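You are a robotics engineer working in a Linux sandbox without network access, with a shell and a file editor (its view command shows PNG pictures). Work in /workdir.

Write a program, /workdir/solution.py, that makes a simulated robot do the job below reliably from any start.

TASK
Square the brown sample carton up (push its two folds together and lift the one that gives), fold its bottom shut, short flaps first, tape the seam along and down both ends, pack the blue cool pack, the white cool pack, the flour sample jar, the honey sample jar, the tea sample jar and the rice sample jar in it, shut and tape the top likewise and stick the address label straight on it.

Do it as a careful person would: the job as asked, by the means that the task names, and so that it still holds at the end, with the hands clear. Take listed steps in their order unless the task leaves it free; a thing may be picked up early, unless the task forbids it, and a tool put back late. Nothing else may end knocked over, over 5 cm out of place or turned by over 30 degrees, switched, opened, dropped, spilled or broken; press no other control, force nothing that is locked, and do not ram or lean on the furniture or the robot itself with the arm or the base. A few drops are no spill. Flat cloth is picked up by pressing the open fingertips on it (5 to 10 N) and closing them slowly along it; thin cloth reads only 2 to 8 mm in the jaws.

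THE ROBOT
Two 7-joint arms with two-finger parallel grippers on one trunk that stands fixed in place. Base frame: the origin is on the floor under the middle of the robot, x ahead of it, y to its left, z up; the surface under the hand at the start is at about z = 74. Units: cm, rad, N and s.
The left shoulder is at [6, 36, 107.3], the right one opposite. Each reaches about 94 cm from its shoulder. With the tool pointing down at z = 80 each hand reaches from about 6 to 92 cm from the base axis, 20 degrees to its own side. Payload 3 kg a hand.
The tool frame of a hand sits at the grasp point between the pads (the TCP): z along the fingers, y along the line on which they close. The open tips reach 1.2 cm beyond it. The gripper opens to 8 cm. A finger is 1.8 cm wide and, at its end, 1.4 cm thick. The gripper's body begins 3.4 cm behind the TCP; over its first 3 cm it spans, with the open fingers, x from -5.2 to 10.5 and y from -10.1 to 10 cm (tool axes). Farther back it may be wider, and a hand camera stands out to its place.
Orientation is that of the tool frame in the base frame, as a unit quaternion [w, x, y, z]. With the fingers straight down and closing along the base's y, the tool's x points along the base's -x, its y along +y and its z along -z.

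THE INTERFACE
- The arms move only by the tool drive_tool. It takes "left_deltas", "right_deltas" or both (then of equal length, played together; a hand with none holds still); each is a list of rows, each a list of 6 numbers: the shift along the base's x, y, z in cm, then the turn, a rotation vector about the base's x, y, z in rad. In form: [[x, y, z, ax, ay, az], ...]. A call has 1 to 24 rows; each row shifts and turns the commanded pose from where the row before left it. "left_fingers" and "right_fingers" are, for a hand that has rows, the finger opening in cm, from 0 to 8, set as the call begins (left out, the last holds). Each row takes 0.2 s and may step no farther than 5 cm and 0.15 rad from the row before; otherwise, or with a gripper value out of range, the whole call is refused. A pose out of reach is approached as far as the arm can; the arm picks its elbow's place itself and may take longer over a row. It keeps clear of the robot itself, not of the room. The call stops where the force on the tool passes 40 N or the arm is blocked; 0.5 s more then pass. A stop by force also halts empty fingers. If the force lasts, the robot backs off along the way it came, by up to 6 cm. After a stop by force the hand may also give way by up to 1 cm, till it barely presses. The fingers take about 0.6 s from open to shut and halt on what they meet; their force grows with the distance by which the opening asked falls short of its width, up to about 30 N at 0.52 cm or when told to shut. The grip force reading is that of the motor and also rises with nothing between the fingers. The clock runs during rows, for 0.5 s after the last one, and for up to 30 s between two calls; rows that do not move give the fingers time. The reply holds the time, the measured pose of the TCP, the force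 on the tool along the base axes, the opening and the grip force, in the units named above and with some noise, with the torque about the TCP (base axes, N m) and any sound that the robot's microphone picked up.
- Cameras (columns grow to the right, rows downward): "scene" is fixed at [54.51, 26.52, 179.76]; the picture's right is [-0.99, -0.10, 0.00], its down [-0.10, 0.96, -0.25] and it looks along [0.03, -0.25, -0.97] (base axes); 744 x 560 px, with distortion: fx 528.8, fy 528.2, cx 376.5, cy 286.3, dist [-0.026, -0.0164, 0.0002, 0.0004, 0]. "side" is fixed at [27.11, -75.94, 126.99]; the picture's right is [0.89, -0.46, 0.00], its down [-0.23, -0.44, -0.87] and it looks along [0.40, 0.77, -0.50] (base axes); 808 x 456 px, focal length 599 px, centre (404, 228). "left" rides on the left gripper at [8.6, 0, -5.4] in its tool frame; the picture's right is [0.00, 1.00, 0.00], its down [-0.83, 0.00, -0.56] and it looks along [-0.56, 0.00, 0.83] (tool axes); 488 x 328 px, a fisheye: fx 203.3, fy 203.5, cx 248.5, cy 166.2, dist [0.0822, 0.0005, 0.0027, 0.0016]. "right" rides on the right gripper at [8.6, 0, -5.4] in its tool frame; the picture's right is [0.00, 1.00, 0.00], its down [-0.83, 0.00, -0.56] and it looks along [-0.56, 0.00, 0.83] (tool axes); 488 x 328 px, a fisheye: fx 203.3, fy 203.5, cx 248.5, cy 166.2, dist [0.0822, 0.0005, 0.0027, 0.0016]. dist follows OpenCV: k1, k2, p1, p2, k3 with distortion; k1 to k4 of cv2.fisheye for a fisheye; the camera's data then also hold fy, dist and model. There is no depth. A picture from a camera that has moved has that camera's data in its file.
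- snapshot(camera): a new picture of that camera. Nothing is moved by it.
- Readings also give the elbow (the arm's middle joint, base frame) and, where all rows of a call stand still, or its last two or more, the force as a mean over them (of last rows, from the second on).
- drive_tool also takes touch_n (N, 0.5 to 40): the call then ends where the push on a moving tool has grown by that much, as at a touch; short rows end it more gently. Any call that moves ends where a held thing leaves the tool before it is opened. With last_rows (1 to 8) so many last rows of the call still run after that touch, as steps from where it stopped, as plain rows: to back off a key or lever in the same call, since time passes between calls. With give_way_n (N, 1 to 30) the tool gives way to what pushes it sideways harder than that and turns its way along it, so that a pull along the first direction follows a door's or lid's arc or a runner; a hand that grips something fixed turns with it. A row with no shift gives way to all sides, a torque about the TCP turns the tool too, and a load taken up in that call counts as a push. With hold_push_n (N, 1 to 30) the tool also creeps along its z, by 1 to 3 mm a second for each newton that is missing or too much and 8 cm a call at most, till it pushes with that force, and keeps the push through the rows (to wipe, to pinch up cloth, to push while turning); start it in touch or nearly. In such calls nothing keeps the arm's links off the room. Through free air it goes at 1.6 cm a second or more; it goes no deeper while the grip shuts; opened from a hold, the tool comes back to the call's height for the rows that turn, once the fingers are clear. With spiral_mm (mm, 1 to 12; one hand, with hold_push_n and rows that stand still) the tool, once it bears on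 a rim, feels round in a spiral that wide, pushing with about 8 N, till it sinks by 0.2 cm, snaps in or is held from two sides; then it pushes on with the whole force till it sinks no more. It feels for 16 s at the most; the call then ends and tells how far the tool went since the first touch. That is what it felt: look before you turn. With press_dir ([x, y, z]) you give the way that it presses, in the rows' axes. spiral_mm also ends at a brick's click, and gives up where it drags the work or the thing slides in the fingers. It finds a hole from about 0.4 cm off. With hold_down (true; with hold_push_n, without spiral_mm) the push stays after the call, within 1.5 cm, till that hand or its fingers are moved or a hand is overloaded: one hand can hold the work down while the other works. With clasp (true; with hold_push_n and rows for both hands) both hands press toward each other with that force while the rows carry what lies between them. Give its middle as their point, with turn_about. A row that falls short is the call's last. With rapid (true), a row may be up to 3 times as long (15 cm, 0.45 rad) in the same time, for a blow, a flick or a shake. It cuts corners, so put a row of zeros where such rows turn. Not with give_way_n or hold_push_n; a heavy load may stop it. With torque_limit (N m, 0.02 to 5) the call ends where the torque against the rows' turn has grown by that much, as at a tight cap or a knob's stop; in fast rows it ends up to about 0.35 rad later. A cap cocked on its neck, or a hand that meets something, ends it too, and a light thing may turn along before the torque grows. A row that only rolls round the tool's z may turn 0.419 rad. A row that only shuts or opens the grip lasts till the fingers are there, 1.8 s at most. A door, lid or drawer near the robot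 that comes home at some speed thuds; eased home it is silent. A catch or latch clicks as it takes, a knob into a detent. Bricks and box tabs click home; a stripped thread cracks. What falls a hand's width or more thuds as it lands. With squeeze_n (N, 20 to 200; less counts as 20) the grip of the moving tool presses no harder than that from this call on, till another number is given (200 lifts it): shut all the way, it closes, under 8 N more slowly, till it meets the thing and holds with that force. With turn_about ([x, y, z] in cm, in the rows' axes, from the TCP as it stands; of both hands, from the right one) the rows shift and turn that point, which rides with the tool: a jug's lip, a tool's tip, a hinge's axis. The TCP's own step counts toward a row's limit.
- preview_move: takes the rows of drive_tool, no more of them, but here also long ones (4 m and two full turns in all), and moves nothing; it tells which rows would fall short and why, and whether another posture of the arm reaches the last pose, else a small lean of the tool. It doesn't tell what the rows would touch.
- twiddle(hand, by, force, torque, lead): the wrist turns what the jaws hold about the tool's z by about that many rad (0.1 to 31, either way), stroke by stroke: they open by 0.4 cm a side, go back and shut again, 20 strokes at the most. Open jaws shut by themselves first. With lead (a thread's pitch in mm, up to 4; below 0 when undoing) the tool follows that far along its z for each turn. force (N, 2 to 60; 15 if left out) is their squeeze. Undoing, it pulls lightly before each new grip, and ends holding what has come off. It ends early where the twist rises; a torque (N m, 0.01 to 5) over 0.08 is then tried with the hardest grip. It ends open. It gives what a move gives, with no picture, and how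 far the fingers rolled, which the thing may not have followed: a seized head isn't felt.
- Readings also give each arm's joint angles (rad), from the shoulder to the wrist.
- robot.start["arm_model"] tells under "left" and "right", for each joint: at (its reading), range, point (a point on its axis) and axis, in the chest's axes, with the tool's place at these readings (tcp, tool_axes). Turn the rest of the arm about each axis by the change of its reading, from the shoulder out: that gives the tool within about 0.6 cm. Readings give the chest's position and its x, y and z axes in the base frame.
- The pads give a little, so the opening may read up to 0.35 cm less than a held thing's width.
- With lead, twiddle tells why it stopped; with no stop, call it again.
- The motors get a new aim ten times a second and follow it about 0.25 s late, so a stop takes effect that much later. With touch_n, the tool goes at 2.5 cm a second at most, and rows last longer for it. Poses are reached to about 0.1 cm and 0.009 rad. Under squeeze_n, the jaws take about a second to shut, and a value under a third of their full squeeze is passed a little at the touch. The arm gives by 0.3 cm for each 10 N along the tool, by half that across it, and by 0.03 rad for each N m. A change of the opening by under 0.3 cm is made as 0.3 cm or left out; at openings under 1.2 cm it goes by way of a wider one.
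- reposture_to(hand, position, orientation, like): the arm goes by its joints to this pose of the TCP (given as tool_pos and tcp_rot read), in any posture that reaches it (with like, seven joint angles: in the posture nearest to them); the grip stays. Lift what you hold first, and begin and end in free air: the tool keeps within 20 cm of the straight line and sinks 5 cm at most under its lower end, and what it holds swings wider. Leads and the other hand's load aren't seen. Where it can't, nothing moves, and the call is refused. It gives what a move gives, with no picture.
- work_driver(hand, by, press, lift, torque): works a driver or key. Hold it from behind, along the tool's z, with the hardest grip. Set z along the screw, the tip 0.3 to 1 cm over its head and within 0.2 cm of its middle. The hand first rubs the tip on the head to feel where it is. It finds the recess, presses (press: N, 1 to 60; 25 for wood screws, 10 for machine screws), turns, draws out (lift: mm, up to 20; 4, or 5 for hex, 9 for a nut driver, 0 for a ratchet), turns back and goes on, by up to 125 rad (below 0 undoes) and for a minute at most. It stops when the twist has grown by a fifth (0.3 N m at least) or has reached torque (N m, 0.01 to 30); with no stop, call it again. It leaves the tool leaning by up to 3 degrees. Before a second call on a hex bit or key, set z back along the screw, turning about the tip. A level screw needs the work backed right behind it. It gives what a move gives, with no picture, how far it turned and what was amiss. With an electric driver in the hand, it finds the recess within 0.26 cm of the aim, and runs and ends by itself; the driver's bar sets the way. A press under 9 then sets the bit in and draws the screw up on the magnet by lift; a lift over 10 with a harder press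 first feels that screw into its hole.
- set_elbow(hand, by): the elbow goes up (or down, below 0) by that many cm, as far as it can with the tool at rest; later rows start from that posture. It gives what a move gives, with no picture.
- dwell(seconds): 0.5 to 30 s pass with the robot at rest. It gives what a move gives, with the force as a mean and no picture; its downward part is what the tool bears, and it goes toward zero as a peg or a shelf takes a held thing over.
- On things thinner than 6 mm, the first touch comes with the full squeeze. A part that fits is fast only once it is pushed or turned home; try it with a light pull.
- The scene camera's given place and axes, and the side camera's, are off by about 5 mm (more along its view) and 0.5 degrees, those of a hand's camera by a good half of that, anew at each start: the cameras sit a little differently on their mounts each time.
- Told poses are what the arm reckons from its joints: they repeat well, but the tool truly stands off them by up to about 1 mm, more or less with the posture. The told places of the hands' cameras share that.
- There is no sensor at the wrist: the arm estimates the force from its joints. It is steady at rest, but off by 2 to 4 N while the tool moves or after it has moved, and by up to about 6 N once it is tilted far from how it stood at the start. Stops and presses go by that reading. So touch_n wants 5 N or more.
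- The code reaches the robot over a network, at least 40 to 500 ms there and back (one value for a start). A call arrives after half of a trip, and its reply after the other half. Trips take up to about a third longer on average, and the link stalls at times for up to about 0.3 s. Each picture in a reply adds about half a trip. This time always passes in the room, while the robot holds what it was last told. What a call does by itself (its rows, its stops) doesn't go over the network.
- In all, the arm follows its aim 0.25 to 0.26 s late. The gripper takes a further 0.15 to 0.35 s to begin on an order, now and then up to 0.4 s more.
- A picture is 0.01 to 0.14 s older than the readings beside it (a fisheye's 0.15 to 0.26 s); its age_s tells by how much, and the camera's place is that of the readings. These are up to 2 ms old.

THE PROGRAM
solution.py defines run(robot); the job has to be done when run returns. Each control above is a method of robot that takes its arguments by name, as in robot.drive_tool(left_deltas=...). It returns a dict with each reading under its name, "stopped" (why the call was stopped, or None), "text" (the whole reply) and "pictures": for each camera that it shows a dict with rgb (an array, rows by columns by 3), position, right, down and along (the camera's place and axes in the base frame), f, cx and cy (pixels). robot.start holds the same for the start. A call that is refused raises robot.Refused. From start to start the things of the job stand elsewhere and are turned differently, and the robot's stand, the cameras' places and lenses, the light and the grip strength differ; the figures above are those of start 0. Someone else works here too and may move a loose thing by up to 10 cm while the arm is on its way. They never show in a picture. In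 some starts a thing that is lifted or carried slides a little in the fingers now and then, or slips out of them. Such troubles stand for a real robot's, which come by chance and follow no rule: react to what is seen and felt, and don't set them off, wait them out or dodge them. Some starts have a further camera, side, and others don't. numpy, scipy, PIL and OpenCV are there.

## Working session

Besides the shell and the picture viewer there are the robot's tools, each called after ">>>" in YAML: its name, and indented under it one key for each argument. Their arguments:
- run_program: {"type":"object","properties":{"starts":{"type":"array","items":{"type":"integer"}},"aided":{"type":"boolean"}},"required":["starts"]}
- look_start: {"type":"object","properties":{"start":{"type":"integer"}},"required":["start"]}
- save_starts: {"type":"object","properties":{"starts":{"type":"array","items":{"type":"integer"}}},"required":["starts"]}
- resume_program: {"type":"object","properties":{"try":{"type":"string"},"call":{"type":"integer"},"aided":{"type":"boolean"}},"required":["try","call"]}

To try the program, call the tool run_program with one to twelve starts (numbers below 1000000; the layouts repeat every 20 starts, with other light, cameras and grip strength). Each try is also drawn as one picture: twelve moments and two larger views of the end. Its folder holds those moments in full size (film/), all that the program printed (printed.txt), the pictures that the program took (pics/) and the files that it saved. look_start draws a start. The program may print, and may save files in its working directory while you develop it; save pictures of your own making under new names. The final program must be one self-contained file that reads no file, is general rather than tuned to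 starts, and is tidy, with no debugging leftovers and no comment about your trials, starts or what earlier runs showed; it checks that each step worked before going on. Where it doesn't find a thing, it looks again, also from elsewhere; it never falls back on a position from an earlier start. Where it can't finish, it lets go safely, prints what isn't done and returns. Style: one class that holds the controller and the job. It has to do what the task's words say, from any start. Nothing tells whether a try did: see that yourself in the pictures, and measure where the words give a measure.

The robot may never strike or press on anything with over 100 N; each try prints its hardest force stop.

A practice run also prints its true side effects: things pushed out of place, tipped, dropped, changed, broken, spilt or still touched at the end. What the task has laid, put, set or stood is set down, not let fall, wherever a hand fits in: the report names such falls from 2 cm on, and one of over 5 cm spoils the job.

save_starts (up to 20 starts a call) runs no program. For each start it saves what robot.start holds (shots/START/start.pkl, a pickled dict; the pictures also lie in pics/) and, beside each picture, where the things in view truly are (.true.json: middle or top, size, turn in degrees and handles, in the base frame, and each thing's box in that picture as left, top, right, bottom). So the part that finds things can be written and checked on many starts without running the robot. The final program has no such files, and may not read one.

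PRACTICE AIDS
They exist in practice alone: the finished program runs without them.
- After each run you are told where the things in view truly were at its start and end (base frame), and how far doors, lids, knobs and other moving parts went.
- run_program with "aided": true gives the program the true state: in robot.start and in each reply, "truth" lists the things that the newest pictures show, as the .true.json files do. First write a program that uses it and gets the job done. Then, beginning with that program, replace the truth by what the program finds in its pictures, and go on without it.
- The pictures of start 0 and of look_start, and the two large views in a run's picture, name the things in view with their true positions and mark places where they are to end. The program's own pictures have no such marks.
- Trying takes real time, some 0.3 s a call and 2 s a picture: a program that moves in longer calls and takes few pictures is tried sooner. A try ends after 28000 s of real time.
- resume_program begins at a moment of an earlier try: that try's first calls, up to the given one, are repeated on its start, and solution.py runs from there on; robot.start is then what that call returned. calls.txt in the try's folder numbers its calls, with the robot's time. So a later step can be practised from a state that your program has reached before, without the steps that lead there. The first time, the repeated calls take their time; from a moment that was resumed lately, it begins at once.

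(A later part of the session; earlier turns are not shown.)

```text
truly, parts that move: brown sample carton left bottom flap turns from 90 (shut) to 0 (open) degrees: 0 at the start, 0 to 148.1 on the way, 89.7 at the end; brown sample carton left wall turns from 90 (shut) to 0 (open) degrees: 2 at the start, 2 to 134.2 on the way, 89.8 at the end; brown sample carton front bottom flap turns from 90 (shut) to 0 (open) degrees: 0 at the start, 0 to 90.3 on the way, 90 at the end; brown sample carton back bottom flap turns from 90 (shut) to 0 (open) degrees: 0 at the start, 0 to 90.3 on the way, 90 at the end; brown sample carton back wall turns from 90 (shut) to 0 (open) degrees: 178 at the start, 45.8 to 178 on the way, 90.2 at the end; brown sample carton left top flap turns from 90 (shut) to 0 (open) degrees: 0 at the start, -1.5 to 117.1 on the way, 89.9 at the end; brown sample carton front top flap turns from 90 (shut) to 0 (open) degrees: 0 at the start, -0.3 to 90.3 on the way, 90.1 at the end; brown sample carton right bottom flap turns from 90 (shut) to 0 (open) degrees: -0 at the start, -0 to 145 on the way, 89.7 at the end
The carton is packed, taped and labelled.

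start 178: the program ran to its end; ended at 1457 s after 756 calls; force stops 1, the hardest at 40 N; side effects: none; picture: runs/076_start178/film.png
truly, at the start (base frame, cm): brown sample carton middle [54.0, 1.5, 74.2], turned -90.0 degrees; blue cool pack middle [55.8, 45.3, 75.2], turned 100.0 degrees; brown sample carton inside top [49.5, 1.5, 82.8], turned -90.0 degrees; white cool pack middle [66.5, 38.8, 75.2], turned -70.0 degrees; flour sample jar middle [40.4, 43.5, 76.0], turned 132.0 degrees; honey sample jar middle [41.1, 29.5, 76.0], turned -165.0 degrees; tea sample jar middle [51.6, 30.5, 76.0], turned 155.0 degrees; rice sample jar middle [40.8, 17.5, 76.0], turned -67.0 degrees; address label middle [67.0, 26.5, 81.5], turned -90.0 degrees; brown sample carton left wall middle [54.0, 5.0, 74.9], turned to 2.0 degrees (shut 90.0, open 0.0); brown sample carton left top flap middle [63.0, 5.0, 74.9], turned to 0.0 degrees (shut 90.0, open 0.0); brown sample carton front top flap middle [63.4, 1.5, 74.2], turned to 0.0 degrees (shut 90.0, open 0.0); brown sample carton back wall middle [54.0, -15.5, 75.2], turned to 178.0 degrees (shut 90.0, open 0.0); brown sample carton left bottom flap middle [45.0, 5.0, 74.9], turned to 0.0 degrees (shut 90.0, open 0.0); brown sample carton back top flap middle [63.4, -15.5, 75.2], turned to 0.0 degrees (shut 90.0, open 0.0); brown sample carton front bottom flap middle [44.6, 1.5, 74.2], turned to 0.0 degrees (shut 90.0, open 0.0)
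truly, at the end (base frame, cm): brown sample carton middle [54.1, -11.2, 79.2], turned 20.0 degrees; blue cool pack middle [66.9, -19.9, 75.9], turned 11.0 degrees; brown sample carton inside top [57.1, -19.3, 74.8], turned 20.0 degrees; white cool pack middle [50.1, -25.9, 75.9], turned -152.0 degrees; flour sample jar middle [64.9, -12.4, 76.8], turned 61.0 degrees; honey sample jar middle [60.4, -13.7, 76.8], turned 123.0 degrees; tea sample jar middle [54.5, -15.8, 76.4], turned 88.0 degrees; rice sample jar middle [58.2, -21.6, 76.4], turned -139.0 degrees; address label middle [55.5, -15.0, 84.5], turned -70.0 degrees; red tape gun middle [55.7, -42.3, 76.9], turned 8.0 degrees; brown sample carton left top flap middle [49.8, -22.0, 83.9], turned to 89.8 degrees (shut 90.0, open 0.0); brown sample carton back top flap middle [58.8, -23.4, 84.3], turned to 89.8 degrees (shut 90.0, open 0.0); brown sample carton back wall middle [60.3, -27.4, 79.2], turned to 90.6 degrees (shut 90.0, open 0.0); label feeder middle [69.6, 26.5, 77.7], turned -90.0 degrees; brown sample carton left wall middle [45.8, -23.5, 79.2], turned to 89.4 degrees (shut 90.0, open 0.0); brown sample carton front top flap middle [55.6, -15.2, 84.3], turned to 90.1 degrees (shut 90.0, open 0.0)
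truly, parts that move: brown sample carton left wall turns from 90 (shut) to 0 (open) degrees: 2 at the start, 2 to 91.3 on the way, 89.4 at the end; brown sample carton left top flap turns from 90 (shut) to 0 (open) degrees: 0 at the start, -1.5 to 115.2 on the way, 89.8 at the end; brown sample carton front top flap turns from 90 (shut) to 0 (open) degrees: 0 at the start, 0 to 90.3 on the way, 90.1 at the end; brown sample carton back wall turns from 90 (shut) to 0 (open) degrees: 178 at the start, 46.6 to 178 on the way, 90.6 at the end; brown sample carton left bottom flap turns from 90 (shut) to 0 (open) degrees: 0 at the start, 0 to 146.8 on the way, 89.7 at the end; brown sample carton back top flap turns from 90 (shut) to 0 (open) degrees: 0 at the start, -7 to 90.3 on the way, 89.8 at the end; brown sample carton front bottom flap turns from 90 (shut) to 0 (open) degrees: 0 at the start, 0 to 90.3 on the way, 90 at the end; brown sample carton right bottom flap turns from 90 (shut) to 0 (open) degrees: -0 at the start, -0.1 to 145.4 on the way, 89.7 at the end
Mishap: stopped in row 9 (left hand): the force on the tool passed its limit at 40 N (the readings are from after the stop); the commanded pose is now the measured one
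Mishap: the tube did not open
Mishap: the tube did not open
The carton is packed, taped and labelled.

start 179: the program ran to its end; ended at 832 s after 415 calls; force stops 6, the hardest at 40 N; side effects: none; picture: runs/076_start179/film.png
truly, at the start (base frame, cm): brown sample carton middle [49.0, -8.5, 74.2], turned -90.0 degrees; blue cool pack middle [52.8, 35.9, 75.2], turned -93.0 degrees; brown sample carton inside top [44.5, -8.5, 82.8], turned -90.0 degrees; white cool pack middle [49.7, 12.4, 75.2], turned 172.0 degrees; flour sample jar middle [67.0, 6.4, 76.0], turned 86.0 degrees; honey sample jar middle [36.9, 12.4, 76.0], turned 59.0 degrees; tea sample jar middle [59.8, 26.7, 76.0], turned 168.0 degrees; rice sample jar middle [40.3, 35.6, 76.0], turned -32.0 degrees; address label middle [62.0, 16.5, 81.5], turned -90.0 degrees; brown sample carton front top flap middle [58.4, -8.5, 74.2], turned to 0.0 degrees (shut 90.0, open 0.0); brown sample carton left top flap middle [58.0, -5.0, 74.9], turned to 0.0 degrees (shut 90.0, open 0.0); brown sample carton left wall middle [49.0, -5.0, 74.9], turned to 2.0 degrees (shut 90.0, open 0.0); brown sample carton back top flap middle [58.4, -25.5, 75.2], turned to 0.0 degrees (shut 90.0, open 0.0); brown sample carton back wall middle [49.0, -25.5, 75.2], turned to 178.0 degrees (shut 90.0, open 0.0); brown sample carton right top flap middle [58.0, -29.0, 74.5], turned to -0.0 degrees (shut 90.0, open 0.0); brown sample carton right wall middle [49.0, -29.0, 74.5], turned to 2.0 degrees (shut 90.0, open 0.0)
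truly, at the end (base frame, cm): brown sample carton middle [45.2, -20.2, 79.2], turned 90.0 degrees; blue cool pack middle [50.6, 45.6, 75.2], turned -89.0 degrees; brown sample carton inside top [53.9, -20.2, 74.8], turned 90.0 degrees; white cool pack middle [49.7, 12.4, 75.2], turned 172.0 degrees; flour sample jar middle [67.0, 6.4, 76.0], turned 86.0 degrees; honey sample jar middle [36.9, 12.4, 76.0], turned 59.0 degrees; tea sample jar middle [59.8, 26.7, 76.0], turned 168.0 degrees; rice sample jar middle [40.3, 35.6, 76.0], turned -32.0 degrees; address label middle [62.0, 16.5, 81.5], turned -90.0 degrees; brown sample carton left top flap middle [53.9, -32.2, 88.2], turned to 0.0 degrees (shut 90.0, open 0.0); red tape gun middle [50.5, -52.0, 76.9], turned 8.0 degrees; brown sample carton left wall middle [53.9, -32.2, 79.3], turned to 88.8 degrees (shut 90.0, open 0.0); brown sample carton front top flap middle [45.2, -20.2, 88.6], turned to 0.2 degrees (shut 90.0, open 0.0); brown sample carton back top flap middle [62.6, -19.9, 88.7], turned to -0.5 degrees (shut 90.0, open 0.0); label feeder middle [64.6, 16.5, 77.7], turned -90.0 degrees; brown sample carton left bottom flap middle [53.8, -27.9, 74.6], turned to 89.9 degrees (shut 90.0, open 0.0)
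truly, parts that move: brown sample carton front top flap turns from 90 (shut) to 0 (open) degrees: 0 at the start, 0 to 1.6 on the way, 0.2 at the end; brown sample carton left top flap turns from 90 (shut) to 0 (open) degrees: 0 at the start, 0 to 0 on the way, 0 at the end; brown sample carton left wall turns from 90 (shut) to 0 (open) degrees: 2 at the start, 2 to 134.6 on the way, 88.8 at the end; brown sample carton back top flap turns from 90 (shut) to 0 (open) degrees: 0 at the start, -0.5 to 1.2 on the way, -0.5 at the end; brown sample carton back wall turns from 90 (shut) to 0 (open) degrees: 178 at the start, 45.4 to 178 on the way, 91.2 at the end; brown sample carton right top flap turns from 90 (shut) to 0 (open) degrees: -0 at the start, -0 to -0 on the way, -0 at the end; brown sample carton right wall turns from 90 (shut) to 0 (open) degrees: 2 at the start, 2 to 134.6 on the way, 88.8 at the end; brown sample carton right bottom flap turns from 90 (shut) to 0 (open) degrees: -0 at the start, -0 to 147.6 on the way, 89.9 at the end
Mishap: stopped in row 2 (left hand): the force on the tool passed its limit at 40 N (the readings are from after the stop); the commanded pose is now the measured one
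Mishap: stopped in row 2 (left hand): the force on the tool passed its limit at 40 N (the readings are from after the stop); the commanded pose is now the measured one
Mishap: stopped in row 2 (left hand): the force on the tool passed its limit at 40 N (the readings are from after the stop); the commanded pose is now the measured one
Mishap: stopped in row 3 (left hand): the force on the tool passed its limit at 40 N (the readings are from after the stop); the commanded pose is now the measured one
Mishap: stopped in row 2 (left hand): the force on the tool passed its limit at 40 N (the readings are from after the stop); the commanded pose is now the measured one
Mishap: stopped (left hand): the force on the tool passed its limit at 40 N (the readings are from after the stop); the commanded pose is now the measured one
Given up, since stopped (left hand): the force on the tool passed its limit at 40 N (the readings are from after the stop); the commanded pose is now the measured one. Not done: pack the blue cool pack; pack the white cool pack; pack the flour sample jar; pack the honey sample jar; pack the tea sample jar; pack the rice sample jar; fold the top shut; tape the top; lay the label on; press the label on straight

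start 180: the program ran to its end; ended at 1542 s after 671 calls; force stops 0; side effects: none; picture: runs/076_start180/film.png
truly, at the start (base frame, cm): brown sample carton middle [64.1, -9.6, 74.2], turned -91.0 degrees; blue cool pack middle [57.0, 22.4, 75.2], turned 174.0 degrees; brown sample carton inside top [59.6, -9.5, 82.8], turned -91.0 degrees; white cool pack middle [66.5, 29.7, 75.2], turned -96.0 degrees; flour sample jar middle [47.8, 0.5, 76.0], turned 0.0 degrees; honey sample jar middle [60.6, 39.3, 76.0], turned -96.0 degrees; tea sample jar middle [63.7, 9.2, 76.0], turned -168.0 degrees; rice sample jar middle [65.0, 20.2, 76.0], turned 169.0 degrees; address label middle [79.0, 12.3, 81.5], turned -68.0 degrees; brown sample carton left bottom flap middle [55.1, -6.0, 74.9], turned to 0.0 degrees (shut 90.0, open 0.0); brown sample carton front bottom flap middle [54.7, -9.5, 74.2], turned to 0.0 degrees (shut 90.0, open 0.0); brown sample carton left wall middle [64.1, -6.1, 74.9], turned to 2.0 degrees (shut 90.0, open 0.0); brown sample carton back bottom flap middle [54.5, -26.4, 75.2], turned to 0.0 degrees (shut 90.0, open 0.0); brown sample carton right bottom flap middle [54.9, -30.0, 74.5], turned to -0.0 degrees (shut 90.0, open 0.0); brown sample carton back wall middle [63.9, -26.6, 75.2], turned to 178.0 degrees (shut 90.0, open 0.0); brown sample carton left top flap middle [73.1, -6.2, 74.9], turned to 0.0 degrees (shut 90.0, open 0.0)
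truly, at the end (base frame, cm): brown sample carton middle [55.3, -12.1, 79.2], turned 20.0 degrees; blue cool pack middle [68.5, -20.3, 75.9], turned -161.0 degrees; brown sample carton inside top [58.3, -20.2, 74.8], turned 20.0 degrees; white cool pack middle [51.0, -26.6, 75.9], turned -155.0 degrees; flour sample jar middle [66.0, -12.9, 76.8], turned 172.0 degrees; honey sample jar middle [61.7, -14.7, 76.8], turned -167.0 degrees; tea sample jar middle [55.8, -16.8, 76.4], turned 125.0 degrees; rice sample jar middle [59.0, -22.6, 76.4], turned 101.0 degrees; address label middle [57.3, -16.0, 84.5], turned -70.0 degrees; brown sample carton left top flap middle [51.0, -22.9, 83.9], turned to 89.8 degrees (shut 90.0, open 0.0); brown sample carton back top flap middle [60.0, -24.2, 84.3], turned to 89.7 degrees (shut 90.0, open 0.0); brown sample carton left wall middle [47.0, -24.4, 79.2], turned to 89.1 degrees (shut 90.0, open 0.0); brown sample carton back wall middle [61.5, -28.3, 79.2], turned to 90.9 degrees (shut 90.0, open 0.0); brown sample carton front top flap middle [56.8, -16.1, 84.3], turned to 90.1 degrees (shut 90.0, open 0.0); brown sample carton left bottom flap middle [51.0, -22.9, 74.5], turned to 89.7 degrees (shut 90.0, open 0.0); brown sample carton right top flap middle [65.8, -17.5, 83.9], turned to 89.8 degrees (shut 90.0, open 0.0)
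truly, parts that move: brown sample carton left bottom flap turns from 90 (shut) to 0 (open) degrees: 0 at the start, 0 to 146.6 on the way, 89.7 at the end; brown sample carton front bottom flap turns from 90 (shut) to 0 (open) degrees: 0 at the start, 0 to 90.3 on the way, 90 at the end; brown sample carton left wall turns from 90 (shut) to 0 (open) degrees: 2 at the start, 2 to 135 on the way, 89.1 at the end; brown sample carton back bottom flap turns from 90 (shut) to 0 (open) degrees: 0 at the start, 0 to 90.3 on the way, 90 at the end; brown sample carton right bottom flap turns from 90 (shut) to 0 (open) degrees: -0 at the start, -0 to 147.1 on the way, 89.7 at the end; brown sample carton back wall turns from 90 (shut) to 0 (open) degrees: 178 at the start, 45 to 178 on the way, 90.9 at the end; brown sample carton left top flap turns from 90 (shut) to 0 (open) degrees: 0 at the start, -0.6 to 115.6 on the way, 89.8 at the end; brown sample carton right wall turns from 90 (shut) to 0 (open) degrees: 2 at the start, 2 to 135 on the way, 89.1 at the end
Mishap: there is nothing to slide under the fingers
The carton is packed, taped and labelled.

start 181: the program ran to its end; ended at 1225 s after 626 calls; force stops 0; side effects: none; picture: runs/076_start181/film.png
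truly, at the start (base frame, cm): brown sample carton middle [51.8, -9.5, 74.2], turned -62.0 degrees; blue cool pack middle [36.6, 25.6, 75.2], turned -78.0 degrees; brown sample carton inside top [47.9, -11.6, 82.8], turned -62.0 degrees; white cool pack middle [62.6, 28.0, 75.2], turned 106.0 degrees; flour sample jar middle [38.1, 9.5, 76.0], turned -96.0 degrees; honey sample jar middle [49.8, 10.3, 76.0], turned -83.0 degrees; tea sample jar middle [47.4, 18.6, 76.0], turned 71.0 degrees; rice sample jar middle [49.5, 37.9, 76.0], turned 170.0 degrees; address label middle [63.0, 12.1, 81.5], turned -98.0 degrees; leaflet middle [86.7, -7.1, 87.3], turned -84.0 degrees; brown sample carton back top flap middle [68.2, -20.0, 75.2], turned to 0.0 degrees (shut 90.0, open 0.0); brown sample carton right top flap middle [69.5, -23.3, 74.5], turned to -0.0 degrees (shut 90.0, open 0.0); brown sample carton front top flap middle [60.1, -5.0, 74.2], turned to 0.0 degrees (shut 90.0, open 0.0); brown sample carton back wall middle [59.9, -24.4, 75.2], turned to 178.0 degrees (shut 90.0, open 0.0); brown sample carton left top flap middle [58.1, -2.1, 74.9], turned to 0.0 degrees (shut 90.0, open 0.0); label feeder middle [65.6, 11.7, 77.7], turned -98.0 degrees
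truly, at the end (base frame, cm): brown sample carton middle [53.8, -11.0, 79.2], turned 21.0 degrees; blue cool pack middle [66.6, -19.6, 75.9], turned -168.0 degrees; brown sample carton inside top [56.8, -19.1, 74.8], turned 21.0 degrees; white cool pack middle [49.7, -25.9, 75.9], turned 26.0 degrees; flour sample jar middle [64.5, -12.1, 76.8], turned -165.0 degrees; honey sample jar middle [59.9, -13.4, 76.8], turned -132.0 degrees; tea sample jar middle [54.2, -15.7, 76.4], turned 4.0 degrees; rice sample jar middle [57.7, -21.5, 76.4], turned 103.0 degrees; address label middle [56.1, -14.9, 84.5], turned -70.0 degrees; red tape gun middle [57.3, -56.1, 76.9], turned 16.0 degrees; brown sample carton left top flap middle [49.5, -21.8, 83.9], turned to 89.9 degrees (shut 90.0, open 0.0); brown sample carton back top flap middle [58.5, -23.1, 84.3], turned to 89.8 degrees (shut 90.0, open 0.0); brown sample carton back wall middle [60.0, -27.2, 79.2], turned to 90.6 degrees (shut 90.0, open 0.0); brown sample carton left wall middle [45.5, -23.4, 79.2], turned to 89.4 degrees (shut 90.0, open 0.0); label feeder middle [65.6, 11.7, 77.7], turned -98.0 degrees; brown sample carton front top flap middle [55.3, -15.0, 84.3], turned to 90.1 degrees (shut 90.0, open 0.0)
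truly, parts that move: brown sample carton back top flap turns from 90 (shut) to 0 (open) degrees: 0 at the start, -6.6 to 90.3 on the way, 89.8 at the end; brown sample carton right top flap turns from 90 (shut) to 0 (open) degrees: -0 at the start, -1 to 115 on the way, 89.9 at the end; brown sample carton front top flap turns from 90 (shut) to 0 (open) degrees: 0 at the start, -0.6 to 90.3 on the way, 90.1 at the end; brown sample carton back wall turns from 90 (shut) to 0 (open) degrees: 178 at the start, 47.2 to 178 on the way, 90.6 at the end; brown sample carton left top flap turns from 90 (shut) to 0 (open) degrees: 0 at the start, -1.5 to 116.5 on the way, 89.9 at the end; brown sample carton right wall turns from 90 (shut) to 0 (open) degrees: 2 at the start, 2 to 132.8 on the way, 89.4 at the end; brown sample carton right bottom flap turns from 90 (shut) to 0 (open) degrees: -0 at the start, -0 to 147.7 on the way, 89.7 at the end; brown sample carton back bottom flap turns from 90 (shut) to 0 (open) degrees: 0 at the start, -0.2 to 90.3 on the way, 90 at the end
The carton is packed, taped and labelled.

start 182: the program ran to its end; ended at 1364 s after 604 calls; force stops 0; side effects: none; picture: runs/076_start182/film.png
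truly, at the start (base frame, cm): brown sample carton middle [52.5, -5.7, 74.2], turned -88.0 degrees; blue cool pack middle [50.2, 21.9, 75.2], turned -26.0 degrees; brown sample carton inside top [48.0, -5.8, 82.8], turned -88.0 degrees; white cool pack middle [68.3, 32.2, 75.2], turned 154.0 degrees; flour sample jar middle [43.7, 13.0, 76.0], turned -93.0 degrees; honey sample jar middle [52.4, 36.8, 76.0], turned -82.0 degrees; tea sample jar middle [78.6, 5.1, 76.0], turned -75.0 degrees; rice sample jar middle [61.1, 12.6, 76.0], turned 64.0 degrees; address label middle [75.0, 18.3, 81.5], turned -89.0 degrees; brown sample carton left bottom flap middle [43.3, -2.5, 74.9], turned to 0.0 degrees (shut 90.0, open 0.0); brown sample carton left wall middle [52.3, -2.2, 74.9], turned to 2.0 degrees (shut 90.0, open 0.0); brown sample carton front bottom flap middle [43.1, -6.0, 74.2], turned to 0.0 degrees (shut 90.0, open 0.0); label feeder middle [77.6, 18.3, 77.7], turned -89.0 degrees; brown sample carton left top flap middle [61.3, -1.8, 74.9], turned to 0.0 degrees (shut 90.0, open 0.0); brown sample carton back wall middle [53.1, -22.6, 75.2], turned to 178.0 degrees (shut 90.0, open 0.0); brown sample carton back bottom flap middle [43.7, -23.0, 75.2], turned to 0.0 degrees (shut 90.0, open 0.0)
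truly, at the end (base frame, cm): brown sample carton middle [54.1, -10.9, 79.2], turned 20.0 degrees; blue cool pack middle [67.3, -19.2, 75.9], turned -162.0 degrees; brown sample carton inside top [57.1, -19.1, 74.8], turned 20.0 degrees; white cool pack middle [49.7, -25.1, 75.9], turned -159.0 degrees; flour sample jar middle [64.8, -11.7, 76.8], turned -166.0 degrees; honey sample jar middle [60.2, -13.3, 76.8], turned -151.0 degrees; tea sample jar middle [54.3, -15.3, 76.4], turned 148.0 degrees; rice sample jar middle [57.7, -21.3, 76.4], turned -7.0 degrees; address label middle [55.5, -15.3, 84.5], turned -70.0 degrees; brown sample carton left top flap middle [49.8, -21.7, 83.9], turned to 89.8 degrees (shut 90.0, open 0.0); brown sample carton back top flap middle [58.9, -23.1, 84.3], turned to 89.8 degrees (shut 90.0, open 0.0); red tape gun middle [64.1, -53.6, 76.9], turned -6.0 degrees; brown sample carton back wall middle [60.4, -27.1, 79.2], turned to 91.0 degrees (shut 90.0, open 0.0); brown sample carton left wall middle [45.8, -23.2, 79.2], turned to 89.0 degrees (shut 90.0, open 0.0); brown sample carton front top flap middle [55.6, -15.0, 84.3], turned to 90.1 degrees (shut 90.0, open 0.0); brown sample carton right top flap middle [64.7, -16.4, 83.9], turned to 89.8 degrees (shut 90.0, open 0.0)
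truly, parts that move: brown sample carton left bottom flap turns from 90 (shut) to 0 (open) degrees: 0 at the start, 0 to 143.2 on the way, 89.7 at the end; brown sample carton left wall turns from 90 (shut) to 0 (open) degrees: 2 at the start, 2 to 133.2 on the way, 89 at the end; brown sample carton front bottom flap turns from 90 (shut) to 0 (open) degrees: 0 at the start, 0 to 90.3 on the way, 90 at the end; brown sample carton left top flap turns from 90 (shut) to 0 (open) degrees: 0 at the start, -1.5 to 117.2 on the way, 89.8 at the end; brown sample carton back wall turns from 90 (shut) to 0 (open) degrees: 178 at the start, 46.8 to 178 on the way, 91 at the end; brown sample carton back bottom flap turns from 90 (shut) to 0 (open) degrees: 0 at the start, 0 to 90.3 on the way, 90 at the end; brown sample carton front top flap turns from 90 (shut) to 0 (open) degrees: 0 at the start, -0.7 to 90.3 on the way, 90.1 at the end; brown sample carton right bottom flap turns from 90 (shut) to 0 (open) degrees: -0 at the start, -0 to 146.8 on the way, 89.7 at the end
The carton is packed, taped and labelled.

start 183: the program ran to its end; ended at 1360 s after 685 calls; force stops 0; side effects: none; picture: runs/076_start183/film.png
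truly, at the start (base frame, cm): brown sample carton middle [51.5, -12.4, 74.2], turned -85.0 degrees; blue cool pack middle [37.8, 26.5, 75.2], turned -98.0 degrees; brown sample carton inside top [47.1, -12.7, 82.8], turned -85.0 degrees; white cool pack middle [56.4, 29.9, 75.2], turned -107.0 degrees; flour sample jar middle [41.9, 7.2, 76.0], turned -112.0 degrees; honey sample jar middle [41.5, 15.2, 76.0], turned 114.0 degrees; tea sample jar middle [50.7, 9.7, 76.0], turned -150.0 degrees; rice sample jar middle [37.0, 36.2, 76.0], turned 87.0 degrees; address label middle [61.5, 14.2, 81.5], turned -95.0 degrees; label feeder middle [64.1, 14.0, 77.7], turned -95.0 degrees; brown sample carton left top flap middle [60.2, -8.1, 74.9], turned to 0.0 degrees (shut 90.0, open 0.0); brown sample carton front top flap middle [60.8, -11.6, 74.2], turned to 0.0 degrees (shut 90.0, open 0.0); brown sample carton back top flap middle [62.2, -28.5, 75.2], turned to 0.0 degrees (shut 90.0, open 0.0); brown sample carton left wall middle [51.2, -8.9, 74.9], turned to 2.0 degrees (shut 90.0, open 0.0); leaflet middle [93.4, -16.0, 87.3], turned -95.0 degrees; brown sample carton back wall middle [52.9, -29.3, 75.2], turned to 178.0 degrees (shut 90.0, open 0.0)
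truly, at the end (base frame, cm): brown sample carton middle [53.7, -11.3, 79.2], turned 21.0 degrees; blue cool pack middle [66.8, -19.9, 75.9], turned -167.0 degrees; brown sample carton inside top [56.8, -19.4, 74.8], turned 21.0 degrees; white cool pack middle [49.9, -26.1, 75.9], turned -152.0 degrees; flour sample jar middle [64.6, -12.4, 76.8], turned -151.0 degrees; honey sample jar middle [60.1, -13.7, 76.8], turned 48.0 degrees; tea sample jar middle [54.4, -16.2, 76.4], turned 144.0 degrees; rice sample jar middle [57.9, -21.5, 76.4], turned 137.0 degrees; address label middle [56.1, -15.1, 84.5], turned -70.0 degrees; red tape gun middle [58.6, -50.4, 76.9], turned 33.0 degrees; brown sample carton left top flap middle [49.6, -22.1, 83.9], turned to 89.9 degrees (shut 90.0, open 0.0); brown sample carton back top flap middle [58.7, -23.4, 84.3], turned to 89.8 degrees (shut 90.0, open 0.0); label feeder middle [64.1, 14.0, 77.7], turned -95.0 degrees; brown sample carton back wall middle [60.2, -27.4, 79.2], turned to 91.2 degrees (shut 90.0, open 0.0); brown sample carton left wall middle [45.6, -23.7, 79.2], turned to 88.8 degrees (shut 90.0, open 0.0); brown sample carton front top flap middle [55.3, -15.3, 84.3], turned to 90.1 degrees (shut 90.0, open 0.0)
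truly, parts that move: brown sample carton left top flap turns from 90 (shut) to 0 (open) degrees: 0 at the start, -1.5 to 117.8 on the way, 89.9 at the end; brown sample carton front top flap turns from 90 (shut) to 0 (open) degrees: 0 at the start, -0.4 to 90.3 on the way, 90.1 at the end; brown sample carton back top flap turns from 90 (shut) to 0 (open) degrees: 0 at the start, -5.6 to 90.3 on the way, 89.8 at the end; brown sample carton left wall turns from 90 (shut) to 0 (open) degrees: 2 at the start, 2 to 133.5 on the way, 88.8 at the end; brown sample carton back wall turns from 90 (shut) to 0 (open) degrees: 178 at the start, 46.5 to 178 on the way, 91.2 at the end; brown sample carton right bottom flap turns from 90 (shut) to 0 (open) degrees: -0 at the start, -0 to 146.4 on the way, 89.7 at the end; brown sample carton right wall turns from 90 (shut) to 0 (open) degrees: 2 at the start, 2 to 133.5 on the way, 88.8 at the end; brown sample carton back bottom flap turns from 90 (shut) to 0 (open) degrees: 0 at the start, -0.2 to 90.3 on the way, 90 at the end
Mishap: the rice sample jar has slipped
Mishap: the tape gun has slipped
The carton is packed, taped and labelled.
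```

```bash
cd /workdir/dev; cat src/00_head.py src/15_cam.py; sed -n 1,253p src/17_fit.py
```

```text
"""Erects a flat carton, tapes its bottom, packs it, tapes its top and labels it. Units: cm, degrees, N."""
from contextlib import suppress

import cv2
import numpy as np
from scipy import ndimage, optimize, stats
from scipy.spatial.transform import Rotation

X, Y, Z = np.eye(3)
HANDS = ('left', 'right')
ROWS = 24                       # the most that one call takes
TABLE, LOW, HIGH = 74, 87, 106  # height of the table top, of a hand clear of the loose things, of the carton too
LONG, SHORT = 12.2, 8.7         # from the carton's middle to the middle of an end wall, of a side wall
CARD, FLAP = .35, 8.6           # the card's thickness, a flap's length
END, SIDE = LONG + CARD / 2, SHORT + CARD / 2
BOTTOM_UP, TOP_UP = 92.9, 84.6  # height of the shut face with the carton upside down, upright
LANE, PARK = -20, -66           # y at which the carton is worked on, at which the tape gun waits
WORK, TAPE = 90, 20             # heading of the carton's long axis for packing, for taping
PACKING = (  # thing, lane, where along the carton it is set down, where its rim is then shoved to
    ('blue cool pack', -1, 2.5, 6.7), ('white cool pack', -1, -1.75, -6.7), ('flour sample jar', 1, 2.5, 7.15),
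    ('honey sample jar', 1, 2.5, 2.5), ('tea sample jar', 1, -1.7, 0), ('rice sample jar', -1, 0, 0))
TINTS = {'brown': ((.26, .01, -.27), 16), 'orange': ((.52, 0, -.52), 12), 'red': ((.7, -.32, -.38), 12),
         'yellow': ((.47, .2, -.67), 9), 'green': ((-.36, .44, -.08), 22), 'blue': ((-.3, -.02, .32), 20)}
WHITES = {'white': 1, 'pale': .9}  # brightness against the table's from which on a thing counts as such
CHART, CELL = ((14, 112), (-84, 66)), .2  # the stretch of the table top that is charted, and how finely


def vec(*values):
    return np.array(values, float)


def unit(v):
    return np.asarray(v, float) / np.linalg.norm(v)


def sin(deg):
    return np.sin(np.radians(deg))


def cos(deg):
    return np.cos(np.radians(deg))


def rot(axis, deg):
    return Rotation.from_rotvec(unit(axis) * np.radians(deg)).as_matrix()


def heading(deg):
    return vec(cos(deg), sin(deg), 0)


def bearing(v):
    return float(np.degrees(np.arctan2(v[1], v[0])))


def frame(z, x):
    """The tool's axes with the fingers along z and the camera's side toward x."""
    z = unit(z)
    x = unit(x - z * (x @ z))
    return np.column_stack([x, np.cross(z, x), z])


def leaning(side, deg, camera):
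    """The tool's axes with the fingers down and the wrist leaning toward a side."""
    return frame(-Z * cos(deg) - side * sin(deg), camera)


def block(x, y, low, high):
    """The corners of a block of these half lengths, between two heights."""
    return np.array([(i * x, j * y, z) for i in (-1, 1) for j in (-1, 1) for z in (low, high)])


def drum(radius, low, high):
    return np.array([radius * heading(angle) + z * Z for angle in range(0, 360, 20) for z in (low, high)])


def placed(points, pose):
    """The points of a shape that stands at x, y and heading."""
    return points @ np.array([heading(pose[2]), heading(pose[2] + 90), Z]) + vec(*pose[:2], 0)


LID, PACK, PACK_ON_EDGE = drum(2.3, 76.9, 78.1), block(4.25, 2.5, 75, 76.4), block(4.25, 1.2, 75, 79)
THINGS = {  # how well it has to fit, the headings to try, then the convex parts with their colours
    'flat carton': (.42, range(-90, 90, 15), ('brown', block(13.6, 20.55, 74.2, 75))),
    'tape gun': (.33, range(0, 360, 10), ('red', drum(3.3, 79.8, 79.8)), ('orange', drum(5.35, 74.6, 79.5)),
                 ('red', block(6.25, 1.1, 75.2, 78.6) - (12.8, 2.83, 0))),
    'label': (.45, range(-40, 41, 20), ('white', block(3.3, 3.8, 81.5, 81.5) + 1.65 * X),
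              ('black', block(5.9, 6, 74.3, 81.4) + 3.35 * X)),
    'blue cool pack': (.35, range(0, 180, 20), ('blue', PACK)),
    'white cool pack': (.44, range(0, 180, 20), ('pale', PACK)),
    'flour sample jar': (.4, [0], ('red', LID)),
    'honey sample jar': (.37, [0], ('yellow', LID)),
    'tea sample jar': (.37, [0], ('green', LID)),
    'rice sample jar': (.46, [0], ('black', LID)),
}
FEEDER = np.vstack([block(6.3, 6.3, 74, 81.5) + 3.35 * X, block(5.2, 4.1, 81.5, 81.5)])
GUN = np.vstack([drum(5.8, 74, 80), block(15.8, 1.8, 74, 80) - (3.7, 4.4, 0)])
BODIES = {'label': FEEDER, 'tape gun': GUN, 'flat carton': block(13.6, 20.55, 74, 75.2),
          **{name: drum(2.4, 74, 78.1) if 'jar' in name else block(4.25, 2.5, 74, 76.4) for name, *_ in PACKING}}
PALM = np.array([(x, y, -3.4) for x in (-2.2, 2.2) for y in np.linspace(-10.1, 10.1, 9)]  # the hand's underside
                + [(x, y, z) for x, z in ((-5.2, -4.5), (7.7, -4.9), (10.5, -4.9)) for y in (-1.8, 1.8)])
WRIST = drum(6.5, -15, -27)[::3]


class Trouble(Exception):
    """A step did not work."""


class Stuck(Exception):
    """A step did not work however often it was begun."""


    # ------------------------------------------------------------------ seeing

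    @staticmethod
    def pixels(picture, points):
        """Where points of the base frame lie in a picture; nan behind the camera."""
        offset = points - np.asarray(picture['position'])
        x, y, z = (offset @ np.asarray(picture[axis]) for axis in ('right', 'down', 'along'))
        k = picture.get('dist', np.zeros(5))
        if picture.get('model') == 'fisheye':
            radius = np.hypot(x, y) + 1e-9
            angle = np.arctan2(radius, z)
            gain = angle * np.polyval([*k[3::-1], 1], angle ** 2) / radius
            u, v = x * gain, y * gain
        else:
            z = np.where(z > 1, z, np.nan)
            x, y = x / z, y / z
            square = np.where(x * x + y * y < 1.2, x * x + y * y, np.nan)
            gain = np.polyval([k[4], k[1], k[0], 1], square)
            u = x * gain + 2 * k[2] * x * y + k[3] * (square + 2 * x * x)
            v = y * gain + 2 * k[3] * x * y + k[2] * (square + 2 * y * y)
        return picture['f'] * u + picture['cx'], picture.get('fy', picture['f']) * v + picture['cy']

    def colours(self, picture, points):
        """The colours that a picture shows at a grid of points."""
        u, v = (np.nan_to_num(p, nan=-9).astype(np.float32) for p in self.pixels(picture, points))
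        return cv2.remap(picture['rgb'], u, v, cv2.INTER_LINEAR).astype(np.float32) + 2

    def chart(self, picture):
        """The picture as it falls on the table top, with colours relative to the top's own.

        The chart's rows run along x and its columns along y.
        """
        x, y = np.meshgrid(*(np.arange(low, high, CELL) for low, high in CHART), indexing='ij')
        u, v = (np.nan_to_num(p, nan=-9).astype(np.float32)
                for p in self.pixels(picture, np.dstack([x, y, np.full_like(x, TABLE)])))
        rows, columns = picture['rgb'].shape[:2]
        seen = (u > 1) & (u < columns - 2) & (v > 1) & (v < rows - 2)
        if picture.get('model') == 'fisheye':
            seen &= (v < .66 * rows) & (np.hypot(u - columns / 2, v - rows / 2) < .47 * columns)
        rgb = cv2.GaussianBlur(cv2.remap(picture['rgb'], u, v, cv2.INTER_CUBIC).astype(np.float32), (0, 0), .8) + 2
        light = rgb.mean(axis=2)
        tint = rgb / light[..., None]
        top = seen & (x > self.edge + 1) & (y > -75) & (y < self.wall - 1)
        grey = top & (np.abs(tint - 1).max(axis=2) < .16) & (light > 50)
        if grey.sum() < 500:
            raise Trouble('the table is not in view')
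        own = np.median(tint[grey], axis=0)
        grey = top & (np.abs(tint - own).max(axis=2) < .05) & (light > .7 * np.median(light[grey]))
        coarse = np.where(grey, light, np.nan)[::10, ::10]
        nearest = ndimage.distance_transform_edt(np.isnan(coarse), return_distances=False, return_indices=True)
        ground = ndimage.gaussian_filter(ndimage.median_filter(coarse[tuple(nearest)], 11), 1.5)
        rgb /= own * cv2.resize(ground, light.shape[::-1])[..., None]
        return {'eye': np.asarray(picture['position']), 'rgb': rgb, 'seen': seen}

    @staticmethod
    def cells(chart, points):
        """Where points of the base frame lie in a chart, as rows and columns."""
        eye = chart['eye']
        fallen = eye + (points - eye) * ((eye[2] - TABLE) / (eye[2] - points[..., 2]))[..., None]
        return (fallen[..., :2] - np.array(CHART)[:, 0]) / CELL

    @staticmethod
    def place(chart, cell, z):
        """The point at that height which lies at a row and column of a chart."""
        eye = chart['eye']
        fallen = vec(*(np.asarray(cell) * CELL + np.array(CHART)[:, 0]), TABLE)
        return eye + (fallen - eye) * (eye[2] - z) / (eye[2] - TABLE)

    @staticmethod
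    def likeness(chart, colour):
        """How much each cell of a chart has that colour, from 0 to 1."""
        light = chart['rgb'].mean(axis=2)
        tint = chart['rgb'] / light[..., None] - 1
        strength = np.linalg.norm(tint, axis=2)
        if colour == 'any':
            like = np.clip(np.max([(strength - .05) / .07, (light - 1.1) / .15, (.7 - light) / .2], axis=0), 0, 1)
        elif colour in WHITES:
            like = np.clip((light - WHITES[colour]) / .23, 0, 1) * np.clip((.3 - strength) / .1, 0, 1)
        elif colour == 'black':
            like = np.clip((.85 - light) / .35, 0, 1) * np.clip((.4 - strength) / .15, 0, 1)
        else:
            own, spread = vec(*TINTS[colour][0]), TINTS[colour][1]
            share = tint @ unit(own)
            off = np.degrees(np.arccos(np.clip(share / (strength + 1e-6), -1, 1)))
            like = np.clip(1.5 * share / np.linalg.norm(own) - .3, 0, 1) * np.clip(2 - off / spread, 0, 1)
        return np.where(chart['seen'], like, 0).astype(np.float32)

    def contrast(self, chart, like, corners, margin):
        """How well the outline of a convex body parts a colour from its surroundings, at most 1."""
        hull = cv2.convexHull(self.cells(chart, corners).astype(np.float32))[:, 0].astype(float)
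        hull = np.vstack([hull, hull[:1]])
        sides = np.diff(hull, axis=0)
        lengths = np.linalg.norm(sides, axis=1) + 1e-9
        run = np.r_[0, np.cumsum(lengths)]
        marks = (np.arange(96) + .5) / 96 * run[-1]
        side = np.searchsorted(run, marks) - 1
        way = sides[side] / lengths[side, None]
        edge, outward = hull[side] + way * (marks - run[side])[:, None], way[:, ::-1] * (1, -1) * margin / CELL
        inner, outer, *seen = (ndimage.map_coordinates(layer, (edge + k * outward).T, order=1)
                               for layer, k in ((like, -1), (like, 1), (chart['seen'], -2), (chart['seen'], 2)))
        seen = seen[0] & seen[1]
        return float(((inner - outer) * seen).sum() / max(seen.sum(), 60))

    def fit(self, chart, parts, guesses, margin=.4):
        """How well convex parts fit their likenesses at best, and at which x, y and heading near the guesses."""
        def misfit(pose, stage):
            return -np.mean([self.contrast(chart, layers[stage], placed(corners, pose), widths[stage])
                             for layers, corners in blurred])

        size = max(np.linalg.norm(corners[:, :2], axis=1).max() for _, corners in parts)
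        widths = max(2 * margin, size / 12), margin
        blurred = [([cv2.GaussianBlur(like, (0, 0), blur / CELL) for blur in (.75 * widths[0], margin / 2)], corners)
                   for like, corners in parts]
        found = []
        for pose in sorted(guesses, key=lambda guess: misfit(guess, 0))[:4]:
            for stage, width in enumerate(widths):
                simplex = pose + np.vstack([0 * X, np.diag([width, width, np.degrees(width / size)])])
                best = optimize.minimize(misfit, pose, (stage,), 'Nelder-Mead', options={
                    'initial_simplex': simplex, 'xatol': .02, 'fatol': 1e-3, 'maxfev': 150})
                pose = best.x
            found.append((-best.fun, pose))
        return max(found, key=lambda pair: pair[0], default=(0, None))

    def likely(self, name, p):
        """Whether a thing may be at a place: on the table, and not among what stands at the table's back."""
        close = name in self.places and np.linalg.norm(p[:2] - self.places[name][:2]) < 13
        return self.edge + 1 < p[0] < 95 and p[1] < self.wall and (p[0] < self.back or p[1] > 15 or close)

    def patches(self, chart, like, part, name):
        """The middles of the most marked patches of a colour that are as large as a part of that thing."""
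        small, radius = like[::2, ::2], np.ptp(part[:, :2], axis=0).mean() / 2
        inner, outer = (cv2.GaussianBlur(small, (0, 0), k * radius / CELL / 2) for k in (.5, 1.1))
        relief = inner - outer
        peaks = np.argwhere((relief == ndimage.maximum_filter(relief, int(radius / CELL / 2))) & (relief > .06))
        peaks = peaks[np.argsort(-relief[tuple(peaks.T)])]
        return [p for peak in peaks if self.likely(name, p := self.place(chart, 2 * peak, part[:, 2].mean()))][:6]

    def blank(self, chart, like, corners):
        hull = cv2.convexHull(np.round(self.cells(chart, corners)[:, ::-1]).astype(np.int32))
        cv2.fillConvexPoly(like, hull, 0)

    def sight(self, chart, name, near=False, shape=None):
        """How well a thing shows in a chart, and its x, y and heading; with near, only where it last was."""
        _, headings, *parts = THINGS[name]
        parts = [(self.likeness(chart, colour), corners if shape is None else shape) for colour, corners in parts]
        like, corners = parts[0]
        for other in {'label', 'tape gun'} & set(self.places) - {name}:
            self.blank(chart, like, placed(BODIES[other], self.places[other]))
        if self.middle is not None:
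            self.blank(chart, like, self.carton_body(.5))
        guesses = [self.places[name]] if name in self.places else []
        if not near:
            guesses += [vec(*(p - placed(corners.mean(axis=0), (0, 0, yaw)))[:2], yaw)
                        for p in self.patches(chart, like, corners, name) for yaw in headings]
        return self.fit(chart, parts, guesses)

    def sight_fallen(self, chart, name):
        """How well a jar that may lie any way up shows in a chart, its x, y and heading, and its tilt."""
        lid, whole = (self.likeness(chart, colour) for colour in (THINGS[name][2][0], 'any'))
        lid = np.minimum(1.5 * lid, 1)
        whole = ndimage.grey_closing(np.maximum(whole, lid), 7)
        for body in self.obstacles(name, margin=.5)[1:]:
            self.blank(chart, lid, body)
            self.blank(chart, whole, body)
        found = [(0, None, 0)]
        for guess in self.patches(chart, whole, BODIES[name], name):
            cell = np.round(self.cells(chart, guess)).astype(int)
            windows = [cv2.getRectSubPix(like, (91, 91), cell[::-1].tolist()) for like in (lid, whole)]
            for tilt, yaw in [(0, 0), (180, 0)] + [(90, yaw) for yaw in range(0, 360, 12)]:
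                masks = self.draw_jar(chart, guess, rot(Z, yaw) @ rot(Y, tilt))
                around = cv2.dilate(masks[1], np.ones((13, 13)))
                error = sum(weight * cv2.matchTemplate(window, mask, cv2.TM_SQDIFF, mask=around)
                            for window, mask, weight in zip(windows, masks, (1.5, 1))) / masks[1].sum()
                least, _, (column, row), _ = cv2.minMaxLoc(error)
                x, y, _ = self.place(chart, cell + (row, column) - 10, guess[2])
                found.append((1 - least - .1 * (tilt == 180), vec(x, y, yaw), tilt))
        return max(found, key=lambda option: option[0])

    def draw_jar(self, chart, middle, turn):
        """The cells round its middle in which a chart would show a jar's lid, and those of the whole jar."""
        masks = np.zeros((2, 71, 71), np.float32)
        parts = [(drum(2.3, .85, 2.05) @ turn.T + middle, 1), (drum(2.15, -2.05, .85) @ turn.T + middle, 0)]
        for corners, lid in parts[::-1 if (chart['eye'] - middle) @ turn[:, 2] > 0 else 1]:
            cells = self.cells(chart, corners) - np.round(self.cells(chart, middle)) + 35
            for mask, value in zip(masks, (lid, 1)):
                cv2.fillConvexPoly(mask, cv2.convexHull(np.round(cells[:, ::-1]).astype(np.int32)), value)
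        return masks

    def picture(self, camera):
        picture = self.call('snapshot', camera=camera)['pictures'][camera]
        return {**picture, 'position': picture['position'] + self.pose(camera)[1] @ self.mounts[camera]}

    def look(self, camera):
        return self.chart(self.picture(camera))

    def view(self, hand, x, y, z=112., spin=180):
        """The picture from a hand that is taken there."""
        p = self.in_reach(hand, x, y, z)
        self.carry(hand, p, spin)
        self.go(hand, (p, None), (None, None), (None, None), width=None if hand in self.held else 8)
        return self.picture(hand)

    def spot(self, name, *charts, near=False):
        """Notes where a thing is, if one of the charts shows it. Tells whether one does."""
        least, shapes = THINGS[name][0], {None: None}
        if 'white' in name:  # glare on the table may pass for white, unless the chart is dimmed
            charts += tuple({**chart, 'rgb': chart['rgb'] / 1.1} for chart in charts)
        if name in self.fallen and 'pack' in name:
            shapes = {0: PACK, 90: PACK_ON_EDGE}
        if name in self.fallen and 'jar' in name:
            least, options = .37, [self.sight_fallen(chart, name) for chart in charts]
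        else:
            options = [(*self.sight(chart, name, near, shape), tilt)
                       for chart in charts for tilt, shape in shapes.items()]
        options = [option for option in options if option[0] > least and self.likely(name, option[1])]
        self.note('spot', name, *max([(round(s, 2), p, t) for s, p, t in options], key=lambda o: o[0], default=(0, None, None)))
        if options:
            _, self.places[name], tilt = max(options, key=lambda option: option[0])
            if tilt is not None:
                self.fallen[name] = tilt
        return bool(options)

    def search(self, name):
        """Looks for a thing all over the table, from one place after another. Tells whether it was found."""
        for hand, x, y in (('left', 58, 5), ('left', 40, 25), ('left', 62, 30), ('right', 40, -15), ('right', 66, -15),
                           ('right', 40, -50), ('right', 62, -50)):
            self.retire(*(other for other in HANDS if other != hand))
            if self.spot(name, self.chart(self.view(hand, x, y))):
                return True
        return False

    def find(self, name, hand, height):
        """Where a thing is now, seen from close by."""
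        for _ in range(4):
            x, y, _ = self.places[name]
            if self.spot(name, self.chart(self.view(hand, max(x - 4, 32), float(np.clip(y, -68, 38)), height))):
                if np.linalg.norm(self.places[name][:2] - (x, y)) < 4:
                    return self.places[name]
            elif not self.search(name):
                break
        raise Trouble(f'the {name} was not found')

    def calibrate(self):
        """Looks at a jar from opposite sides: half of the difference is how far the left camera sits off."""
        jars = [name for name in self.places if 'jar' in name]
        for name in sorted(jars, key=lambda name: np.linalg.norm(self.places[name][:2] - (56, 24))):
            x, y, _ = self.places[name]
            seen = [self.places[name] * (1, 1, 0) for spin in (0, 180)
                    if self.spot(name, self.chart(self.view('left', x, y, 95, spin)))]
            if len(seen) == 2 and np.linalg.norm(seen[0] - seen[1]) < 2.5:
                self.mounts['left'] = self.mounts['left'] + (seen[0] - seen[1]) / 2 @ self.pose('left')[1]
                self.note('mount', self.mounts['left'])
                return

    def measure_table(self, charts):
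        """Finds the table's near edge, the wall at its left and the foot of whatever stands at its back."""
        x, y = (np.arange(low, high, CELL) for low, high in CHART)
        edges, walls, feet = [(.06, self.edge)], [(.06, self.wall)], [self.back]
        for chart in charts:
            rgb = cv2.GaussianBlur(chart['rgb'], (0, 0), 2)
            seen = ndimage.binary_erosion(chart['seen'], iterations=8)
            steps = [np.linalg.norm(np.roll(rgb, 3, axis) - np.roll(rgb, -3, axis), axis=2) for axis in (0, 1)]
            edges += [(np.percentile(steps[0][row, seen[row]], 30), x[row]) for row in np.flatnonzero(x < 55)
                      if seen[row].sum() > 250]
            walls += [(np.percentile(steps[1][rows, column], 30), y[column]) for column in np.flatnonzero(y > 48)
                      if (rows := seen[:, column] & (x > 48)).sum() > 100]
            warm = ((rgb[..., 0] - rgb[..., 2]) / rgb.mean(axis=2) > .06).astype(np.float32) * seen
            for name, body in (('flat carton', block(15.5, 22.5, 74, 75)), ('tape gun', GUN), ('label', FEEDER)):
                self.blank(chart, warm, placed(body, self.places[name]))
            warm = cv2.erode(warm, np.ones((10, 25), np.uint8))[:, (y > -32) & (y < -2)].any(axis=1)
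            feet += list(x[warm & (x > self.places['flat carton'][0])][:1] - 1)
        self.edge, self.wall, self.back = max(edges)[1], max(walls)[1], min(feet)

    def survey(self):
        """Finds all things, and the places where there is room to work."""
        self.retire(*HANDS)
        charts = []
        for x in (36, 58):
            self.both([[(vec(x, y, 112), None) for y in (26, -30)]] * 3, grip={'left': 8, 'right': 8})
            charts += [self.look(hand) for hand in HANDS]
        for name in THINGS:
            if not self.spot(name, *charts) and not self.search(name):
                raise Trouble(f'the {name} was not found')
        self.measure_table(charts)
        self.note('table', self.edge, self.wall, self.back)
        self.work_place = vec(min(max(54, self.edge + 10), self.back - 12), LANE, TABLE)
        x = min(max(57, self.edge + 13), self.back - 17.5)
        aside = np.interp(x, [48.5, 58], [10, 0])  # the gun has to pass the right shoulder
        self.tape_place = vec(x, LANE + aside, TABLE)
        self.gun_home = self.places['tape gun']
        self.gun_park = vec(float(np.clip(self.gun_home[0], self.edge + 18, 68)), PARK + 2.83, 0)
        self.retire('right')
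        self.calibrate()
        self.retire('left')

    def check_carton(self):
        """Looks at the carton from before and behind, which cancels the camera's errors. Gives the two pictures.

        Where the hands have put it is known better than it is seen, so its pose is mended only if it is clearly off.
        """
        body = block(*self.shape[:2], TABLE, self.shape[2])
        self.retire('left')
        for _ in range(3):
            x, y, z = self.at(0, 0, min(self.shape[2] + 24, 120))
            pictures = [self.view('right', *(vec(x, y, z) - 17 * heading(spin - 180)), spin)
                        for spin in (TAPE + 180, TAPE + 360)]
            guesses = [vec(x + i, y + j, self.yaw + turn) for i in range(-8, 9, 4) for j in range(-16, 17, 4)
                       for turn in (-40, -20, 0, 20, 40)]
            fits = [self.fit(chart, [(self.likeness(chart, 'brown'), body)], guesses)
                    for chart in map(self.chart, pictures)]
            score, (*place, yaw) = (np.mean(values, axis=0) for values in zip(*fits))
            off = np.hypot(place[0] - x, place[1] - y)
            self.note('carton', round(score, 2), vec(*place, yaw) - (x, y, self.yaw))
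            if score > .3:
                if off > 1.3 or abs(yaw - self.yaw) > 4:
                    self.middle, self.yaw = vec(*place, TABLE), yaw
                if off < 4:
                    self.retire('right')
                    return pictures
        raise Trouble('the carton is not seen as it should stand')
```

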